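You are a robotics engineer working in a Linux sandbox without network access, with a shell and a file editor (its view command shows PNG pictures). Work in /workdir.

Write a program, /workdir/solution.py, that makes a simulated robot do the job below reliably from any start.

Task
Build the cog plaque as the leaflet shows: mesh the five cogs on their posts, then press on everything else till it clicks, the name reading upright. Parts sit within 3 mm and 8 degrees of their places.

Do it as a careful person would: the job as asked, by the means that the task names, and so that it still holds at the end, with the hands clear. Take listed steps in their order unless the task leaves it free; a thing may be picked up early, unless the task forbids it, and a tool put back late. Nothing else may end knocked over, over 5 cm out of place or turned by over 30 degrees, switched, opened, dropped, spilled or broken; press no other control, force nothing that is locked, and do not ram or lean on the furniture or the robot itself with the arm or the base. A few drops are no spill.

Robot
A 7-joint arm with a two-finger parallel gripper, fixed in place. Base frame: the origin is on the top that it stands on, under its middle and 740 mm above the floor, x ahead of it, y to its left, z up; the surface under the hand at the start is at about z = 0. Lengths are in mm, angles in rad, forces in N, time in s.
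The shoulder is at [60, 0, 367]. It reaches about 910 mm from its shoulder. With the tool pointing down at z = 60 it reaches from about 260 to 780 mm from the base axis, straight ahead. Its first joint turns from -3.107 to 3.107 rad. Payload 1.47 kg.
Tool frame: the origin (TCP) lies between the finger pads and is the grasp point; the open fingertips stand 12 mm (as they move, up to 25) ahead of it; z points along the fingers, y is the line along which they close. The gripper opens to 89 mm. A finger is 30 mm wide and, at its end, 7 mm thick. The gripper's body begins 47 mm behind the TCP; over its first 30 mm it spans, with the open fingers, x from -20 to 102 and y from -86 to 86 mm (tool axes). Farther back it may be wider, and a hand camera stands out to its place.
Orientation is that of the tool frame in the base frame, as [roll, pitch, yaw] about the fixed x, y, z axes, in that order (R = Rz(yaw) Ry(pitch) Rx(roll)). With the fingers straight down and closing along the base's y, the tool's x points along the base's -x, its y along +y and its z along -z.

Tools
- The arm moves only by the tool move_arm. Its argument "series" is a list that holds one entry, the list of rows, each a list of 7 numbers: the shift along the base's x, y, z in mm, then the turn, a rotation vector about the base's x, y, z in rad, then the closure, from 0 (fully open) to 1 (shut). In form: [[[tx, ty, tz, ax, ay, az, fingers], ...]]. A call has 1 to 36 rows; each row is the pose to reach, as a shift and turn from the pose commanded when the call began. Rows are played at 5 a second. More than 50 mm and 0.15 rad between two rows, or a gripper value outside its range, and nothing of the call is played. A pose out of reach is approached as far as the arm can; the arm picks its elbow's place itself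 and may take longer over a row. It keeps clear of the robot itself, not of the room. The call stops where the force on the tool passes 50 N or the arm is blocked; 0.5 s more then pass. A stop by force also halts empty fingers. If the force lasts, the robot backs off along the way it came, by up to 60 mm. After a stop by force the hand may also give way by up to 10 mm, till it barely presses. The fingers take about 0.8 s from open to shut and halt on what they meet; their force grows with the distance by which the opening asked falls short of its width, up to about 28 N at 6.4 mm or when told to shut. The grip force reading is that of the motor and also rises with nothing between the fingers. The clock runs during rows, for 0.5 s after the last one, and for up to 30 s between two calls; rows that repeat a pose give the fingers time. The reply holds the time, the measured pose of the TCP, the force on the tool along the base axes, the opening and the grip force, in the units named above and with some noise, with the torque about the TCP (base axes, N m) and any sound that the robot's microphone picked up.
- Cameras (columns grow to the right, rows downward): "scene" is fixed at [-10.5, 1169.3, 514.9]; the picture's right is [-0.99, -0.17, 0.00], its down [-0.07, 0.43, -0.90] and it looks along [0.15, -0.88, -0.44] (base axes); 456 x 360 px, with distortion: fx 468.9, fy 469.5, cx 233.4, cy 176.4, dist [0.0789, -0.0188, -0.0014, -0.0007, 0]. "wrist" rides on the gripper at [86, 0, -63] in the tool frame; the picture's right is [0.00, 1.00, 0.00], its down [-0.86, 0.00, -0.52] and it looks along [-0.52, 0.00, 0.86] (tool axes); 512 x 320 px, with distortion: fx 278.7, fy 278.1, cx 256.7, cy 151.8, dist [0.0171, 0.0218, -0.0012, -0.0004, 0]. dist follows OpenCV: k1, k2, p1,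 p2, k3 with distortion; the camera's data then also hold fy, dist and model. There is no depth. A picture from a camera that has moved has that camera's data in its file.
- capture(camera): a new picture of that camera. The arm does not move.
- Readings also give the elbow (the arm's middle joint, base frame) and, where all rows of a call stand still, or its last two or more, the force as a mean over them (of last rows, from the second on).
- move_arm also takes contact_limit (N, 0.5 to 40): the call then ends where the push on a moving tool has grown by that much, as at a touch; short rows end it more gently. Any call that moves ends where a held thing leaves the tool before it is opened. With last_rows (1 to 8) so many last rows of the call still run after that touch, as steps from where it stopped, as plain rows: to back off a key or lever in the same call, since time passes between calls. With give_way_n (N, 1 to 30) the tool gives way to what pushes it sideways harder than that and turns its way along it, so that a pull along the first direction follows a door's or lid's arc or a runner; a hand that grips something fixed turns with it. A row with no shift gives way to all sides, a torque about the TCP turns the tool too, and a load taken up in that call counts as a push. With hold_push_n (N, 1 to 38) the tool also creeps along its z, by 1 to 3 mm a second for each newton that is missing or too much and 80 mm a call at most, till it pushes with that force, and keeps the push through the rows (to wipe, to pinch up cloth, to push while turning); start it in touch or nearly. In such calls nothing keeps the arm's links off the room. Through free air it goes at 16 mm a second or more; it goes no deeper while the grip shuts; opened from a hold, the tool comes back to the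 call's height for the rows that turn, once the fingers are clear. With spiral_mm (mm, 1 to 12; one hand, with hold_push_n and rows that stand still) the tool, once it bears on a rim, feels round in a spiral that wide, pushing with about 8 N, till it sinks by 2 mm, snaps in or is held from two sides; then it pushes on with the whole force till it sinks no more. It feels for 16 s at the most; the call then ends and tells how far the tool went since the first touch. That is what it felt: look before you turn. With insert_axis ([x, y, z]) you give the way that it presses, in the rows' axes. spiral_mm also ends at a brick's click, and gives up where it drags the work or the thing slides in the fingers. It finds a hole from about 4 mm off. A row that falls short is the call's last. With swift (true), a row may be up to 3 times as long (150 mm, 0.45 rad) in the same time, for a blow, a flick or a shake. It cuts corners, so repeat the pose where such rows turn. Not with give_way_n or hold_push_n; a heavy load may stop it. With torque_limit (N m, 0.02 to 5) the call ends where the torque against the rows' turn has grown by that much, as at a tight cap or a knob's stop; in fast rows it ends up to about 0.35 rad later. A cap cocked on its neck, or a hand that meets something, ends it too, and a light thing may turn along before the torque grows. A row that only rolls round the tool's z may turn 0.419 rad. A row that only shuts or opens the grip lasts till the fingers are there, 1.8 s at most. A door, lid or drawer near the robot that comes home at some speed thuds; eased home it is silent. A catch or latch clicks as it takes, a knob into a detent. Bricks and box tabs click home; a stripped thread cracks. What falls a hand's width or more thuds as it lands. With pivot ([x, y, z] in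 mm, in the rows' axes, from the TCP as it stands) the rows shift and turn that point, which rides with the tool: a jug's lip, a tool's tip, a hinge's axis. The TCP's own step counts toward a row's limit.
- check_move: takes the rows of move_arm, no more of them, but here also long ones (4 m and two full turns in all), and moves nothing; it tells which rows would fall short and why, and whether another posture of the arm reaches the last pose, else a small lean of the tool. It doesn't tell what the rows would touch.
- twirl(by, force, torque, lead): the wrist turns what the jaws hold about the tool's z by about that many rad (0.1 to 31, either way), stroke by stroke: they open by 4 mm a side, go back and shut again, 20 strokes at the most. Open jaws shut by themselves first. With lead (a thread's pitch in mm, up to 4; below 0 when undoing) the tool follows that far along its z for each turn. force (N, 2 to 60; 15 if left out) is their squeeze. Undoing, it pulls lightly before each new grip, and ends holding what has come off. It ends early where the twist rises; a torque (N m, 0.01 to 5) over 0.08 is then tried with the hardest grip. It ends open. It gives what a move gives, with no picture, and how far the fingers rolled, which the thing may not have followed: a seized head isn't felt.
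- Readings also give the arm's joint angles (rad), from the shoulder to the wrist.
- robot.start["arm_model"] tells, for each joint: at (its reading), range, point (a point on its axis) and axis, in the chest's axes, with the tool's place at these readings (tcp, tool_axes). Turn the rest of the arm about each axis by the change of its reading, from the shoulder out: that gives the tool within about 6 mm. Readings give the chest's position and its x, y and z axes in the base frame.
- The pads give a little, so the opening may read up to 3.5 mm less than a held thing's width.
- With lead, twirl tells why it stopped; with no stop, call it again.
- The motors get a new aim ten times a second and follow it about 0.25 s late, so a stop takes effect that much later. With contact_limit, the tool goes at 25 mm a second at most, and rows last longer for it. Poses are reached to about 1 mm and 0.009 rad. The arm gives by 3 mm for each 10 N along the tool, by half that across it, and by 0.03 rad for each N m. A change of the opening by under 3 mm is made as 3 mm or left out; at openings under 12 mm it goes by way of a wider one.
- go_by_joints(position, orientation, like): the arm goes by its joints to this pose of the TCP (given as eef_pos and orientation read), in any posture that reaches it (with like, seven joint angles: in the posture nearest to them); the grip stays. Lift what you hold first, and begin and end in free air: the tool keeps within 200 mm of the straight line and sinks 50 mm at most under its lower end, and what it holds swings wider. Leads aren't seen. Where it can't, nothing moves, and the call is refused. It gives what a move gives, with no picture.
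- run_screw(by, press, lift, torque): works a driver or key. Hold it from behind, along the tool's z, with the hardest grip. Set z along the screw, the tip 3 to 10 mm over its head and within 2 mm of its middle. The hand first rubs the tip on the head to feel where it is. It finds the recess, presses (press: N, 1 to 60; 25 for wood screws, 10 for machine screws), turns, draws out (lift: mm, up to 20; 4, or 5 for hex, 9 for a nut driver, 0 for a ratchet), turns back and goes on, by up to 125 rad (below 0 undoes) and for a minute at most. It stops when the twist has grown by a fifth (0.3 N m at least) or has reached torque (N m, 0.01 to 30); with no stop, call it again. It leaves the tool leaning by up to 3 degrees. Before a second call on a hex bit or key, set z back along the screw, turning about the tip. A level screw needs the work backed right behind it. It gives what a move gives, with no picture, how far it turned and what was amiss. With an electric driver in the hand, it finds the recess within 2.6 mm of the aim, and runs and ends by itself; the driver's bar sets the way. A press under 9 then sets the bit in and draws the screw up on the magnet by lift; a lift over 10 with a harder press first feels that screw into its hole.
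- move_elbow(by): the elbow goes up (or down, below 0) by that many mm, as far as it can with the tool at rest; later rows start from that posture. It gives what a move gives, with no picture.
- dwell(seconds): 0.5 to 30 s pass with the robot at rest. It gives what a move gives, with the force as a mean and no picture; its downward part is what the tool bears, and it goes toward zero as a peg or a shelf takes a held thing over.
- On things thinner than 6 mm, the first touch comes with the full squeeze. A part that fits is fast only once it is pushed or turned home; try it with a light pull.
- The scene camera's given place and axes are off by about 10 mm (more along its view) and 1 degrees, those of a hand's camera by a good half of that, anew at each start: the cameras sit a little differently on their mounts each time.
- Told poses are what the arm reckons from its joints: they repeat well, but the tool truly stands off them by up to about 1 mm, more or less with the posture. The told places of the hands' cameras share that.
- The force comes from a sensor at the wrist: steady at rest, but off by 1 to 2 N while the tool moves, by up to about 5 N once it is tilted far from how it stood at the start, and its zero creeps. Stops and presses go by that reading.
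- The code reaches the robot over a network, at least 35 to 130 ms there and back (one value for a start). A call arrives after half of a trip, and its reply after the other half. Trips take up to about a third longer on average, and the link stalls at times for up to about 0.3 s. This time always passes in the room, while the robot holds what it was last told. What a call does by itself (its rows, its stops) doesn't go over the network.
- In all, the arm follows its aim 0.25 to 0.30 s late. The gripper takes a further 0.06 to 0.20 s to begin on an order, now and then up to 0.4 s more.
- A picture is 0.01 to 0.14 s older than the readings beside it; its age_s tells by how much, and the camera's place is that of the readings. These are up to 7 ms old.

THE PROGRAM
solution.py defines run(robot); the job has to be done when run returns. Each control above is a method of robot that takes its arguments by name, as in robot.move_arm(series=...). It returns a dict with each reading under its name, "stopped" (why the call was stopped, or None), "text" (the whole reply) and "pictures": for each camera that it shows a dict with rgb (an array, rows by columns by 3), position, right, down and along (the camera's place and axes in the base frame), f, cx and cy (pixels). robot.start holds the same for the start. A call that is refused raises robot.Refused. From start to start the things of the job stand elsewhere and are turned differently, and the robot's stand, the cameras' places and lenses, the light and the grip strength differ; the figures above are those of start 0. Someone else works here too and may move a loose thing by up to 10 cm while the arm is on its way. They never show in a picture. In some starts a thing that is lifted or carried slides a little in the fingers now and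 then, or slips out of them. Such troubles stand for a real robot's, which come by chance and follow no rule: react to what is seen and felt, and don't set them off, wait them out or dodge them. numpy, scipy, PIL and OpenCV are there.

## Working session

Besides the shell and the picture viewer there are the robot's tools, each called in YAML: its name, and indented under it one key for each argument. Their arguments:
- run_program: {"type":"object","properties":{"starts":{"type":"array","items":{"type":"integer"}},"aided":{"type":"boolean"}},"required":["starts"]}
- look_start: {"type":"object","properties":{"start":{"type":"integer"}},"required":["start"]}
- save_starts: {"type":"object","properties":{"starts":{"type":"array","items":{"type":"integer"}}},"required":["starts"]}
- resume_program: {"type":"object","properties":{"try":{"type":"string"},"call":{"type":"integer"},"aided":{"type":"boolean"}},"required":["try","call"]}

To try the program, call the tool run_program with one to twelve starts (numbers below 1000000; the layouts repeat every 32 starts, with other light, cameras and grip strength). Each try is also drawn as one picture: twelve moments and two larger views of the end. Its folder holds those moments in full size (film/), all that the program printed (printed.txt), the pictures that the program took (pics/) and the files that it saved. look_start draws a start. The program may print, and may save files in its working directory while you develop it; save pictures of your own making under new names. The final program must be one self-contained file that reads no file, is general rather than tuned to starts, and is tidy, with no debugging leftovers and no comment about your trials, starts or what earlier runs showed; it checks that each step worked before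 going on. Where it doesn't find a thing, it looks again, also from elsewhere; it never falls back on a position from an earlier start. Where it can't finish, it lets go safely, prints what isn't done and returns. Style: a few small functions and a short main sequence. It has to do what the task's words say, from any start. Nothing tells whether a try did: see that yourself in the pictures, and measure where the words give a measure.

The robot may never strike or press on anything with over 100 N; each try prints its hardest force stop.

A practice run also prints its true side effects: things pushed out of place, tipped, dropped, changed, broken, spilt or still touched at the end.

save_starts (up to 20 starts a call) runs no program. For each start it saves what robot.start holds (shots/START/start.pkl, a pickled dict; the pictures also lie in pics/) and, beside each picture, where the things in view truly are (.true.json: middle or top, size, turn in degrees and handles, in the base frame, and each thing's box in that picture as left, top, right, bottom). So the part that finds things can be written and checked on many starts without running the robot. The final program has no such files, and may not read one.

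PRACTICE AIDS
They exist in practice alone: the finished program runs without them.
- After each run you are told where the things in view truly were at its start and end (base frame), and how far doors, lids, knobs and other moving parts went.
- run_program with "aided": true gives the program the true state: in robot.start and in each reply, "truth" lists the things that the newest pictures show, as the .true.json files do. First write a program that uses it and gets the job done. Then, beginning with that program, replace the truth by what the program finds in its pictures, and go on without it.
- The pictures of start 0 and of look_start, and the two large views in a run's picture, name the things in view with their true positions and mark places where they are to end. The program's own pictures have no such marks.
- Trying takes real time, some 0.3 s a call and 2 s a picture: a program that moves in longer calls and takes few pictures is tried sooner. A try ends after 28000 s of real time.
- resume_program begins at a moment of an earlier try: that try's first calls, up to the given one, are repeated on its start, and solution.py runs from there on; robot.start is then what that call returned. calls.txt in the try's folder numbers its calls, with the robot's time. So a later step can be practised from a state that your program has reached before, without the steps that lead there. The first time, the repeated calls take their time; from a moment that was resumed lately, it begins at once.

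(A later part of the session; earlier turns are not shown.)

run_program:
  starts: [3,4,5,6,7,8,9,10,11,12,13,14]
  aided: true

```text
start 3: the program ran to its end; ended at 83 s after 60 calls; force stops 0; side effects: none; picture: runs/021_start3/film.png
truly, at the start (base frame, mm): brass cog middle [525.0, -349.0, 15.0], turned 180.0 degrees; steel cog middle [666.0, -144.0, 13.0], turned 40.0 degrees; copper cog middle [619.0, -406.0, 15.0], turned 13.0 degrees; teal cog middle [515.0, -257.0, 15.0], turned -111.0 degrees; iron cog middle [708.0, -257.0, 14.0], turned 27.0 degrees; pink rose cap middle [431.0, -106.0, 9.0], turned 22.0 degrees; pink rose cap middle [123.0, -379.0, 15.0], turned -123.0 degrees; pink rose cap middle [595.0, -215.0, 15.0], turned -73.0 degrees; pink rose cap middle [40.0, -343.0, 15.0], turned -15.0 degrees; pink rose cap middle [243.0, -104.0, 9.0], turned -166.0 degrees; pearl pin middle [4.0, -217.0, 13.0], turned -29.0 degrees; pearl pin middle [82.0, -311.0, 13.0], turned 95.0 degrees; pearl pin middle [44.0, -385.0, 13.0], turned 46.0 degrees; crank knob middle [25.0, -294.0, 12.0], turned 88.0 degrees; clock dial middle [156.0, -300.0, 11.0], turned 114.0 degrees; name plate middle [104.0, -218.0, 11.0], turned 154.0 degrees
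truly, at the end (base frame, mm): brass cog middle [525.0, -349.0, 15.0], turned 180.0 degrees; steel cog middle [666.0, -144.0, 13.0], turned 40.0 degrees; copper cog middle [619.0, -406.0, 15.0], turned 13.0 degrees; teal cog middle [515.0, -257.0, 15.0], turned -111.0 degrees; iron cog middle [708.0, -257.0, 14.0], turned 27.0 degrees; pink rose cap middle [431.0, -106.0, 9.0], turned 22.0 degrees; pink rose cap middle [123.0, -379.0, 15.0], turned -123.0 degrees; pink rose cap middle [595.0, -215.0, 15.0], turned -73.0 degrees; pink rose cap middle [40.0, -343.0, 15.0], turned -15.0 degrees; pink rose cap middle [243.0, -104.0, 9.0], turned -166.0 degrees; pearl pin middle [4.0, -217.0, 13.0], turned -29.0 degrees; pearl pin middle [82.0, -311.0, 13.0], turned 95.0 degrees; pearl pin middle [44.0, -385.0, 13.0], turned 46.0 degrees; crank knob middle [25.0, -294.0, 12.0], turned 88.0 degrees; clock dial middle [156.0, -300.0, 11.0], turned 114.0 degrees; name plate middle [104.0, -218.0, 11.0], turned 154.0 degrees

start 4: the program ran to its end; ended at 92 s after 66 calls; force stops 0; side effects: none; picture: runs/021_start4/film.png
truly, at the start (base frame, mm): brass cog middle [349.0, 525.0, 15.0], turned -90.0 degrees; steel cog middle [325.0, 718.0, 12.0], turned 22.0 degrees; copper cog middle [291.0, 621.0, 15.0], turned -29.0 degrees; teal cog middle [275.0, 511.0, 15.0], turned 177.0 degrees; iron cog middle [191.0, 703.0, 15.0], turned 121.0 degrees; pink rose cap middle [122.0, 378.0, 9.0], turned 54.0 degrees; pink rose cap middle [379.0, 150.0, 15.0], turned -90.0 degrees; pink rose cap middle [137.0, 504.0, 12.0], turned -7.0 degrees; pink rose cap middle [393.0, 62.0, 15.0], turned -6.0 degrees; pink rose cap middle [70.0, 442.0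, 9.0], turned 175.0 degrees; pearl pin middle [345.0, 31.0, 13.0], turned 136.0 degrees; pearl pin middle [263.0, 22.0, 13.0], turned 41.0 degrees; crank knob middle [345.0, -77.0, 6.0], turned -74.0 degrees; clock dial middle [304.0, 140.0, 11.0], turned -90.0 degrees; name plate middle [219.0, 125.0, 11.0], turned -90.0 degrees; slate plaque middle [279.0, 325.0, 27.0], turned -90.0 degrees
truly, at the end (base frame, mm): brass cog middle [349.0, 525.0, 15.0], turned -90.0 degrees; steel cog middle [325.0, 718.0, 12.0], turned 22.0 degrees; copper cog middle [291.0, 621.0, 15.0], turned -29.0 degrees; teal cog middle [275.0, 511.0, 15.0], turned 177.0 degrees; iron cog middle [191.0, 703.0, 15.0], turned 121.0 degrees; pink rose cap middle [122.0, 378.0, 9.0], turned 54.0 degrees; pink rose cap middle [379.0, 150.0, 15.0], turned -90.0 degrees; pink rose cap middle [137.0, 504.0, 12.0], turned -7.0 degrees; pink rose cap middle [393.0, 62.0, 15.0], turned -6.0 degrees; pink rose cap middle [70.0, 442.0, 9.0], turned 175.0 degrees; pearl pin middle [345.0, 31.0, 13.0], turned 136.0 degrees; pearl pin middle [263.0, 22.0, 13.0], turned 41.0 degrees; crank knob middle [345.0, -77.0, 6.0], turned -74.0 degrees; clock dial middle [304.0, 140.0, 11.0], turned -90.0 degrees; name plate middle [219.0, 125.0, 11.0], turned -90.0 degrees; slate plaque middle [279.0, 325.0, 27.0], turned -90.0 degrees

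start 5: the program ran to its end; ended at 88 s after 59 calls; force stops 0; side effects: none; picture: runs/021_start5/film.png
truly, at the start (base frame, mm): brass cog middle [349.0, 575.0, 15.0], turned -90.0 degrees; steel cog middle [345.0, 749.0, 15.0], turned 76.0 degrees; copper cog middle [264.0, 649.0, 15.0], turned 168.0 degrees; teal cog middle [257.0, 565.0, 15.0], turned -21.0 degrees; iron cog middle [146.0, 748.0, 14.0], turned 144.0 degrees; pink rose cap middle [101.0, 431.0, 9.0], turned -118.0 degrees; pink rose cap middle [391.0, 274.0, 15.0], turned -173.0 degrees; pink rose cap middle [152.0, 673.0, 15.0], turned -148.0 degrees; pink rose cap middle [6.0, 536.0, 9.0], turned -48.0 degrees; pearl pin middle [418.0, 6.0, 7.0], turned -40.0 degrees; pearl pin middle [327.0, 106.0, 13.0], turned 178.0 degrees; pearl pin middle [337.0, 64.0, 13.0], turned 144.0 degrees; pearl pin middle [421.0, 144.0, 7.0], turned 107.0 degrees; crank knob middle [311.0, -8.0, 10.0], turned -97.0 degrees; clock dial middle [369.0, 194.0, 11.0], turned -31.0 degrees; name plate middle [119.0, 339.0, 5.0], turned -38.0 degrees
truly, at the end (base frame, mm): brass cog middle [349.0, 575.0, 15.0], turned -90.0 degrees; steel cog middle [345.0, 749.0, 15.0], turned 76.0 degrees; copper cog middle [264.0, 649.0, 15.0], turned 168.0 degrees; teal cog middle [257.0, 565.0, 15.0], turned -21.0 degrees; iron cog middle [146.0, 748.0, 14.0], turned 144.0 degrees; pink rose cap middle [101.0, 431.0, 9.0], turned -118.0 degrees; pink rose cap middle [391.0, 274.0, 15.0], turned -173.0 degrees; pink rose cap middle [152.0, 673.0, 15.0], turned -148.0 degrees; pink rose cap middle [6.0, 536.0, 9.0], turned -48.0 degrees; pearl pin middle [418.0, 6.0, 7.0], turned -40.0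 degrees; pearl pin middle [327.0, 106.0, 13.0], turned 178.0 degrees; pearl pin middle [337.0, 64.0, 13.0], turned 144.0 degrees; pearl pin middle [421.0, 144.0, 7.0], turned 107.0 degrees; crank knob middle [311.0, -8.0, 10.0], turned -97.0 degrees; clock dial middle [369.0, 194.0, 11.0], turned -31.0 degrees; name plate middle [119.0, 339.0, 5.0], turned -38.0 degrees

start 6: the program ran to its end; ended at 59 s after 41 calls; force stops 0; side effects: none; picture: runs/021_start6/film.png
truly, at the start (base frame, mm): brass cog middle [349.0, 475.0, 15.0], turned -90.0 degrees; steel cog middle [263.0, 530.0, 15.0], turned -108.0 degrees; copper cog middle [349.0, 621.0, 15.0], turned -141.0 degrees; teal cog middle [257.0, 465.0, 15.0], turned -21.0 degrees; iron cog middle [151.0, 636.0, 15.0], turned -146.0 degrees; pink rose cap middle [112.0, 395.0, 9.0], turned 59.0 degrees; pink rose cap middle [348.0, 105.0, 15.0], turned -53.0 degrees; pink rose cap middle [90.0, 440.0, 9.0], turned 11.0 degrees; pink rose cap middle [361.0, -9.0, 15.0], turned 176.0 degrees; pink rose cap middle [168.0, 495.0, 15.0], turned -26.0 degrees; pearl pin middle [422.0, -52.0, 7.0], turned 14.0 degrees; pearl pin middle [318.0, -139.0, 7.0], turned 171.0 degrees; pearl pin middle [275.0, 16.0, 13.0], turned -137.0 degrees; pearl pin middle [255.0, -22.0, 13.0], turned -128.0 degrees; crank knob middle [318.0, -5.0, 12.0], turned 135.0 degrees; clock dial middle [285.0, 82.0, 11.0], turned 109.0 degrees
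truly, at the end (base frame, mm): brass cog middle [349.0, 475.0, 15.0], turned -90.0 degrees; steel cog middle [263.0, 530.0, 15.0], turned -108.0 degrees; copper cog middle [349.0, 621.0, 15.0], turned -141.0 degrees; teal cog middle [257.0, 465.0, 15.0], turned -21.0 degrees; iron cog middle [151.0, 636.0, 15.0], turned -146.0 degrees; pink rose cap middle [112.0, 395.0, 9.0], turned 59.0 degrees; pink rose cap middle [348.0, 105.0, 15.0], turned -53.0 degrees; pink rose cap middle [90.0, 440.0, 9.0], turned 11.0 degrees; pink rose cap middle [361.0, -9.0, 15.0], turned 176.0 degrees; pink rose cap middle [168.0, 495.0, 15.0], turned -26.0 degrees; pearl pin middle [422.0, -52.0, 7.0], turned 14.0 degrees; pearl pin middle [318.0, -139.0, 7.0], turned 171.0 degrees; pearl pin middle [275.0, 16.0, 13.0], turned -137.0 degrees; pearl pin middle [255.0, -22.0, 13.0], turned -128.0 degrees; crank knob middle [318.0, -5.0, 12.0], turned 135.0 degrees; clock dial middle [285.0, 82.0, 11.0], turned 109.0 degrees

start 7: the program ran to its end; ended at 65 s after 47 calls; force stops 0; side effects: none; picture: runs/021_start7/film.png
truly, at the start (base frame, mm): brass cog middle [625.0, -349.0, 15.0], turned -180.0 degrees; steel cog middle [772.0, -265.0, 15.0], turned 93.0 degrees; copper cog middle [801.0, -347.0, 15.0], turned 105.0 degrees; teal cog middle [634.0, -249.0, 15.0], turned -85.0 degrees; iron cog middle [783.0, -192.0, 15.0], turned -4.0 degrees; pink rose cap middle [683.0, -183.0, 15.0], turned -34.0 degrees; pink rose cap middle [323.0, -393.0, 15.0], turned 6.0 degrees; pink rose cap middle [535.0, -60.0, 9.0], turned 157.0 degrees; pink rose cap middle [168.0, -305.0, 15.0], turned -85.0 degrees; pink rose cap middle [338.0, -99.0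, 9.0], turned 35.0 degrees; pearl pin middle [31.0, -252.0, 7.0], turned 163.0 degrees; pearl pin middle [122.0, -377.0, 13.0], turned 143.0 degrees; pearl pin middle [84.0, -422.0, 7.0], turned -12.0 degrees; pearl pin middle [192.0, -401.0, 13.0], turned 59.0 degrees; crank knob middle [32.0, -318.0, 9.0], turned -130.0 degrees; clock dial middle [227.0, -325.0, 11.0], turned -115.0 degrees
truly, at the end (base frame, mm): brass cog middle [625.0, -349.0, 15.0], turned -180.0 degrees; steel cog middle [772.0, -265.0, 15.0], turned 93.0 degrees; copper cog middle [801.0, -347.0, 15.0], turned 105.0 degrees; teal cog middle [634.0, -249.0, 15.0], turned -85.0 degrees; iron cog middle [783.0, -192.0, 15.0], turned -4.0 degrees; pink rose cap middle [683.0, -183.0, 15.0], turned -34.0 degrees; pink rose cap middle [323.0, -393.0, 15.0], turned 6.0 degrees; pink rose cap middle [535.0, -60.0, 9.0], turned 157.0 degrees; pink rose cap middle [168.0, -305.0, 15.0], turned -85.0 degrees; pink rose cap middle [338.0, -99.0, 9.0], turned 35.0 degrees; pearl pin middle [31.0, -252.0, 7.0], turned 163.0 degrees; pearl pin middle [122.0, -377.0, 13.0], turned 143.0 degrees; pearl pin middle [84.0, -422.0, 7.0], turned -12.0 degrees; pearl pin middle [192.0, -401.0, 13.0], turned 59.0 degrees; crank knob middle [32.0, -318.0, 9.0], turned -130.0 degrees; clock dial middle [227.0, -325.0, 11.0], turned -115.0 degrees

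start 8: the program ran to its end; ended at 87 s after 66 calls; force stops 0; side effects: none; picture: runs/021_start8/film.png
truly, at the start (base frame, mm): brass cog middle [625.0, -349.0, 15.0], turned -180.0 degrees; steel cog middle [804.0, -304.0, 15.0], turned -43.0 degrees; copper cog middle [745.0, -415.0, 14.0], turned 155.0 degrees; teal cog middle [631.0, -254.0, 15.0], turned 105.0 degrees; iron cog middle [818.0, -220.0, 13.0], turned 77.0 degrees; pink rose cap middle [533.0, -94.0, 9.0], turned -129.0 degrees; pink rose cap middle [430.0, -392.0, 15.0], turned 177.0 degrees; pink rose cap middle [602.0, -26.0, 9.0], turned -121.0 degrees; pink rose cap middle [177.0, -407.0, 15.0], turned -83.0 degrees; pink rose cap middle [650.0, -140.0, 12.0], turned -5.0 degrees; pearl pin middle [52.0, -419.0, 7.0], turned 16.0 degrees; pearl pin middle [4.0, -255.0, 8.0], turned 28.0 degrees; pearl pin middle [26.0, -380.0, 7.0], turned -155.0 degrees; pearl pin middle [26.0, -350.0, 8.0], turned -114.0 degrees; crank knob middle [55.0, -219.0, 12.0], turned 74.0 degrees; clock dial middle [213.0, -294.0, 11.0], turned -137.0 degrees
truly, at the end (base frame, mm): brass cog middle [625.0, -349.0, 15.0], turned -180.0 degrees; steel cog middle [804.0, -304.0, 15.0], turned -43.0 degrees; copper cog middle [745.0, -415.0, 14.0], turned 155.0 degrees; teal cog middle [631.0, -254.0, 15.0], turned 105.0 degrees; iron cog middle [818.0, -220.0, 13.0], turned 77.0 degrees; pink rose cap middle [533.0, -94.0, 9.0], turned -129.0 degrees; pink rose cap middle [430.0, -392.0, 15.0], turned 177.0 degrees; pink rose cap middle [602.0, -26.0, 9.0], turned -121.0 degrees; pink rose cap middle [177.0, -407.0, 15.0], turned -83.0 degrees; pink rose cap middle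 [650.0, -140.0, 12.0], turned -5.0 degrees; pearl pin middle [52.0, -419.0, 7.0], turned 16.0 degrees; pearl pin middle [4.0, -255.0, 8.0], turned 28.0 degrees; pearl pin middle [26.0, -380.0, 7.0], turned -155.0 degrees; pearl pin middle [26.0, -350.0, 8.0], turned -114.0 degrees; crank knob middle [55.0, -219.0, 12.0], turned 74.0 degrees; clock dial middle [213.0, -294.0, 11.0], turned -137.0 degrees

start 9: the program ran to its end; ended at 92 s after 67 calls; force stops 0; side effects: none; picture: runs/021_start9/film.png
truly, at the start (base frame, mm): brass cog middle [625.0, -349.0, 15.0], turned 180.0 degrees; steel cog middle [678.0, -270.0, 15.0], turned 116.0 degrees; copper cog middle [809.0, -177.0, 14.0], turned 87.0 degrees; teal cog middle [615.0, -257.0, 15.0], turned -111.0 degrees; iron cog middle [777.0, -264.0, 15.0], turned 126.0 degrees; pink rose cap middle [689.0, -213.0, 15.0], turned 177.0 degrees; pink rose cap middle [230.0, -371.0, 15.0], turned 126.0 degrees; pink rose cap middle [543.0, -67.0, 9.0], turned 9.0 degrees; pink rose cap middle [128.0, -306.0, 15.0], turned 95.0 degrees; pink rose cap middle [639.0, -41.0, 9.0], turned 97.0 degrees; pearl pin middle [109.0, -213.0, 13.0], turned 100.0 degrees; pearl pin middle [30.0, -265.0, 7.0], turned -88.0 degrees; pearl pin middle [182.0, -451.0, 7.0], turned -170.0 degrees; pearl pin middle [103.0, -383.0, 13.0], turned -91.0 degrees; crank knob middle [197.0, -433.0, 6.0], turned 85.0 degrees; clock dial middle [233.0, -314.0, 11.0], turned -152.0 degrees
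truly, at the end (base frame, mm): brass cog middle [625.0, -349.0, 15.0], turned 180.0 degrees; steel cog middle [678.0, -270.0, 15.0], turned 116.0 degrees; copper cog middle [809.0, -177.0, 14.0], turned 87.0 degrees; teal cog middle [615.0, -257.0, 15.0], turned -111.0 degrees; iron cog middle [777.0, -264.0, 15.0], turned 126.0 degrees; pink rose cap middle [689.0, -213.0, 15.0], turned 177.0 degrees; pink rose cap middle [230.0, -371.0, 15.0], turned 126.0 degrees; pink rose cap middle [543.0, -67.0, 9.0], turned 9.0 degrees; pink rose cap middle [128.0, -306.0, 15.0], turned 95.0 degrees; pink rose cap middle [639.0, -41.0, 9.0], turned 97.0 degrees; pearl pin middle [109.0, -213.0, 13.0], turned 100.0 degrees; pearl pin middle [30.0, -265.0, 7.0], turned -88.0 degrees; pearl pin middle [182.0, -451.0, 7.0], turned -170.0 degrees; pearl pin middle [103.0, -383.0, 13.0], turned -91.0 degrees; crank knob middle [197.0, -433.0, 6.0], turned 85.0 degrees; clock dial middle [233.0, -314.0, 11.0], turned -152.0 degrees

start 10: the program ran to its end; ended at 72 s after 54 calls; force stops 0; side effects: none; picture: runs/021_start10/film.png
truly, at the start (base frame, mm): brass cog middle [625.0, -349.0, 15.0], turned -180.0 degrees; steel cog middle [781.0, -280.0, 15.0], turned 120.0 degrees; copper cog middle [800.0, -350.0, 15.0], turned -82.0 degrees; teal cog middle [615.0, -257.0, 15.0], turned -111.0 degrees; iron cog middle [758.0, -189.0, 15.0], turned -100.0 degrees; pink rose cap middle [483.0, -101.0, 9.0], turned -65.0 degrees; pink rose cap middle [339.0, -403.0, 15.0], turned -143.0 degrees; pink rose cap middle [551.0, -39.0, 9.0], turned 113.0 degrees; pink rose cap middle [35.0, -422.0, 9.0], turned 156.0 degrees; pink rose cap middle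 [695.0, -213.0, 15.0], turned 52.0 degrees; pearl pin middle [192.0, -406.0, 13.0], turned 56.0 degrees; pearl pin middle [107.0, -350.0, 13.0], turned -19.0 degrees; pearl pin middle [196.0, -277.0, 13.0], turned -164.0 degrees; crank knob middle [166.0, -335.0, 12.0], turned -99.0 degrees; clock dial middle [258.0, -357.0, 11.0], turned 19.0 degrees; name plate middle [379.0, -145.0, 10.0], turned -41.0 degrees
truly, at the end (base frame, mm): brass cog middle [625.0, -349.0, 15.0], turned -180.0 degrees; steel cog middle [781.0, -280.0, 15.0], turned 120.0 degrees; copper cog middle [800.0, -350.0, 15.0], turned -82.0 degrees; teal cog middle [615.0, -257.0, 15.0], turned -111.0 degrees; iron cog middle [758.0, -189.0, 15.0], turned -100.0 degrees; pink rose cap middle [483.0, -101.0, 9.0], turned -65.0 degrees; pink rose cap middle [339.0, -403.0, 15.0], turned -143.0 degrees; pink rose cap middle [551.0, -39.0, 9.0], turned 113.0 degrees; pink rose cap middle [35.0, -422.0, 9.0], turned 156.0 degrees; pink rose cap middle [695.0, -213.0, 15.0], turned 52.0 degrees; pearl pin middle [192.0, -406.0, 13.0], turned 56.0 degrees; pearl pin middle [107.0, -350.0, 13.0], turned -19.0 degrees; pearl pin middle [196.0, -277.0, 13.0], turned -164.0 degrees; crank knob middle [166.0, -335.0, 12.0], turned -99.0 degrees; clock dial middle [258.0, -357.0, 11.0], turned 19.0 degrees; name plate middle [379.0, -145.0, 10.0], turned -41.0 degrees

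start 11: the program ran to its end; ended at 83 s after 63 calls; force stops 0; side effects: none; picture: runs/021_start11/film.png
truly, at the start (base frame, mm): brass cog middle [349.0, 525.0, 15.0], turned -90.0 degrees; steel cog middle [415.0, 599.0, 13.0], turned 101.0 degrees; copper cog middle [330.0, 712.0, 13.0], turned -149.0 degrees; teal cog middle [257.0, 515.0, 15.0], turned -21.0 degrees; iron cog middle [194.0, 713.0, 13.0], turned -113.0 degrees; pink rose cap middle [101.0, 395.0, 9.0], turned 98.0 degrees; pink rose cap middle [398.0, 239.0, 15.0], turned 137.0 degrees; pink rose cap middle [171.0, 608.0, 15.0], turned 95.0 degrees; pink rose cap middle [285.0, 17.0, 15.0], turned -12.0 degrees; pink rose cap middle [28.0, 436.0, 9.0], turned 54.0 degrees; pearl pin middle [210.0, -44.0, 13.0], turned 152.0 degrees; pearl pin middle [294.0, 62.0, 13.0], turned 178.0 degrees; pearl pin middle [388.0, 28.0, 13.0], turned 41.0 degrees; pearl pin middle [350.0, -53.0, 13.0], turned 31.0 degrees; crank knob middle [431.0, 53.0, 6.0], turned 89.0 degrees; clock dial middle [338.0, 142.0, 11.0], turned -70.0 degrees
truly, at the end (base frame, mm): brass cog middle [349.0, 525.0, 15.0], turned -90.0 degrees; steel cog middle [415.0, 599.0, 13.0], turned 101.0 degrees; copper cog middle [330.0, 712.0, 13.0], turned -149.0 degrees; teal cog middle [257.0, 515.0, 15.0], turned -21.0 degrees; iron cog middle [194.0, 713.0, 13.0], turned -113.0 degrees; pink rose cap middle [101.0, 395.0, 9.0], turned 98.0 degrees; pink rose cap middle [171.0, 608.0, 15.0], turned 95.0 degrees; pink rose cap middle [285.0, 17.0, 15.0], turned -12.0 degrees; pink rose cap middle [28.0, 436.0, 9.0], turned 54.0 degrees; pearl pin middle [294.0, 62.0, 13.0], turned 178.0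 degrees; pearl pin middle [388.0, 28.0, 13.0], turned 41.0 degrees; crank knob middle [431.0, 53.0, 6.0], turned 89.0 degrees; clock dial middle [338.0, 142.0, 11.0], turned -70.0 degrees; name plate middle [227.0, 160.0, 11.0], turned 15.0 degrees; slate plaque middle [279.0, 325.0, 27.0], turned -90.0 degrees; cog project board middle [279.0, 325.0, 9.0], turned -90.0 degrees

start 12: the program ran to its end; ended at 96 s after 63 calls; force stops 0; side effects: none; picture: runs/021_start12/film.png
truly, at the start (base frame, mm): brass cog middle [689.0, 195.0, 15.0], turned -135.0 degrees; steel cog middle [723.0, 324.0, 15.0], turned -27.0 degrees; copper cog middle [767.0, 258.0, 15.0], turned -89.0 degrees; teal cog middle [610.0, 235.0, 15.0], turned 159.0 degrees; iron cog middle [683.0, 455.0, 15.0], turned 56.0 degrees; pink rose cap middle [646.0, 310.0, 15.0], turned -103.0 degrees; pink rose cap middle [530.0, -41.0, 15.0], turned 62.0 degrees; pink rose cap middle [446.0, 322.0, 9.0], turned 149.0 degrees; pink rose cap middle [386.0, -211.0, 9.0], turned 168.0 degrees; pink rose cap middle [538.0, 344.0, 9.0], turned 140.0 degrees; pearl pin middle [301.0, -275.0, 7.0], turned -171.0 degrees; pearl pin middle [329.0, -152.0, 13.0], turned 128.0 degrees; pearl pin middle [347.0, -194.0, 13.0], turned -149.0 degrees; crank knob middle [236.0, -181.0, 10.0], turned -89.0 degrees; clock dial middle [361.0, -76.0, 11.0], turned 2.0 degrees; name plate middle [277.0, -51.0, 11.0], turned 170.0 degrees
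truly, at the end (base frame, mm): brass cog middle [689.0, 195.0, 15.0], turned -135.0 degrees; steel cog middle [723.0, 324.0, 15.0], turned -27.0 degrees; copper cog middle [767.0, 258.0, 15.0], turned -89.0 degrees; teal cog middle [610.0, 235.0, 15.0], turned 159.0 degrees; iron cog middle [683.0, 455.0, 15.0], turned 56.0 degrees; pink rose cap middle [646.0, 310.0, 15.0], turned -103.0 degrees; pink rose cap middle [530.0, -41.0, 15.0], turned 62.0 degrees; pink rose cap middle [446.0, 322.0, 9.0], turned 149.0 degrees; pink rose cap middle [386.0, -211.0, 9.0], turned 168.0 degrees; pink rose cap middle [538.0, 344.0, 9.0], turned 140.0 degrees; pearl pin middle [187.0, -114.0, 13.0], turned -83.0 degrees; pearl pin middle [301.0, -275.0, 7.0], turned -171.0 degrees; pearl pin middle [329.0, -152.0, 13.0], turned 128.0 degrees; pearl pin middle [347.0, -194.0, 13.0], turned -149.0 degrees; crank knob middle [236.0, -181.0, 10.0], turned -89.0 degrees; clock dial middle [361.0, -76.0, 11.0], turned 2.0 degrees

start 13: the program ran to its end; ended at 94 s after 63 calls; force stops 0; side effects: none; picture: runs/021_start13/film.png
truly, at the start (base frame, mm): brass cog middle [689.0, 195.0, 15.0], turned -135.0 degrees; steel cog middle [752.0, 369.0, 15.0], turned -135.0 degrees; copper cog middle [851.0, 263.0, 13.0], turned -35.0 degrees; teal cog middle [617.0, 253.0, 15.0], turned -66.0 degrees; iron cog middle [688.0, 304.0, 15.0], turned -44.0 degrees; pink rose cap middle [474.0, 334.0, 9.0], turned -47.0 degrees; pink rose cap middle [483.0, -86.0, 15.0], turned -151.0 degrees; pink rose cap middle [407.0, 262.0, 9.0], turned 21.0 degrees; pink rose cap middle [358.0, -235.0, 12.0], turned 77.0 degrees; pink rose cap middle [481.0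, 261.0, 15.0], turned 72.0 degrees; pearl pin middle [300.0, -139.0, 13.0], turned 23.0 degrees; pearl pin middle [438.0, -184.0, 9.0], turned 41.0 degrees; pearl pin middle [391.0, -129.0, 13.0], turned 66.0 degrees; pearl pin middle [341.0, -120.0, 13.0], turned 27.0 degrees; crank knob middle [264.0, -110.0, 12.0], turned -134.0 degrees; clock dial middle [411.0, -50.0, 11.0], turned 112.0 degrees
truly, at the end (base frame, mm): brass cog middle [689.0, 195.0, 15.0], turned -135.0 degrees; steel cog middle [752.0, 369.0, 15.0], turned -135.0 degrees; copper cog middle [851.0, 263.0, 13.0], turned -35.0 degrees; teal cog middle [617.0, 253.0, 15.0], turned -66.0 degrees; iron cog middle [688.0, 304.0, 15.0], turned -44.0 degrees; pink rose cap middle [474.0, 334.0, 9.0], turned -47.0 degrees; pink rose cap middle [483.0, -86.0, 15.0], turned -151.0 degrees; pink rose cap middle [407.0, 262.0, 9.0], turned 21.0 degrees; pink rose cap middle [358.0, -235.0, 12.0], turned 77.0 degrees; pink rose cap middle [481.0, 261.0, 15.0], turned 72.0 degrees; pearl pin middle [300.0, -139.0, 13.0], turned 23.0 degrees; pearl pin middle [391.0, -129.0, 13.0], turned 66.0 degrees; pearl pin middle [341.0, -120.0, 13.0], turned 27.0 degrees; crank knob middle [264.0, -110.0, 12.0], turned -134.0 degrees; clock dial middle [411.0, -50.0, 11.0], turned 112.0 degrees; name plate middle [314.0, 4.0, 11.0], turned -135.0 degrees

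start 14: the program ran to its end; ended at 89 s after 64 calls; force stops 0; side effects: none; picture: runs/021_start14/film.png
truly, at the start (base frame, mm): brass cog middle [349.0, 525.0, 15.0], turned -90.0 degrees; steel cog middle [285.0, 708.0, 14.0], turned -12.0 degrees; copper cog middle [369.0, 699.0, 15.0], turned 85.0 degrees; teal cog middle [264.0, 528.0, 15.0], turned -43.0 degrees; iron cog middle [174.0, 713.0, 13.0], turned -22.0 degrees; pink rose cap middle [118.0, 303.0, 9.0], turned 42.0 degrees; pink rose cap middle [395.0, 173.0, 15.0], turned 139.0 degrees; pink rose cap middle [136.0, 543.0, 9.0], turned -4.0 degrees; pink rose cap middle [418.0, -51.0, 13.0], turned 85.0 degrees; pink rose cap middle [41.0, 432.0, 9.0], turned 160.0 degrees; pearl pin middle [267.0, 40.0, 13.0], turned 90.0 degrees; pearl pin middle [327.0, -53.0, 13.0], turned -171.0 degrees; pearl pin middle [347.0, 43.0, 13.0], turned -69.0 degrees; pearl pin middle [278.0, -111.0, 8.0], turned -96.0 degrees; crank knob middle [430.0, 26.0, 6.0], turned -6.0 degrees; clock dial middle [277.0, 143.0, 11.0], turned 80.0 degrees
truly, at the end (base frame, mm): brass cog middle [349.0, 525.0, 15.0], turned -90.0 degrees; steel cog middle [285.0, 708.0, 14.0], turned -12.0 degrees; copper cog middle [369.0, 699.0, 15.0], turned 85.0 degrees; teal cog middle [264.0, 528.0, 15.0], turned -43.0 degrees; iron cog middle [174.0, 713.0, 13.0], turned -22.0 degrees; pink rose cap middle [118.0, 303.0, 9.0], turned 42.0 degrees; pink rose cap middle [395.0, 173.0, 15.0], turned 139.0 degrees; pink rose cap middle [136.0, 543.0, 9.0], turned -4.0 degrees; pink rose cap middle [418.0, -51.0, 13.0], turned 85.0 degrees; pink rose cap middle [41.0, 432.0, 9.0], turned 160.0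 degrees; pearl pin middle [267.0, 40.0, 13.0], turned 90.0 degrees; pearl pin middle [327.0, -53.0, 13.0], turned -171.0 degrees; pearl pin middle [347.0, 43.0, 13.0], turned -69.0 degrees; pearl pin middle [278.0, -111.0, 8.0], turned -96.0 degrees; crank knob middle [430.0, 26.0, 6.0], turned -6.0 degrees; clock dial middle [277.0, 143.0, 11.0], turned 80.0 degrees
```

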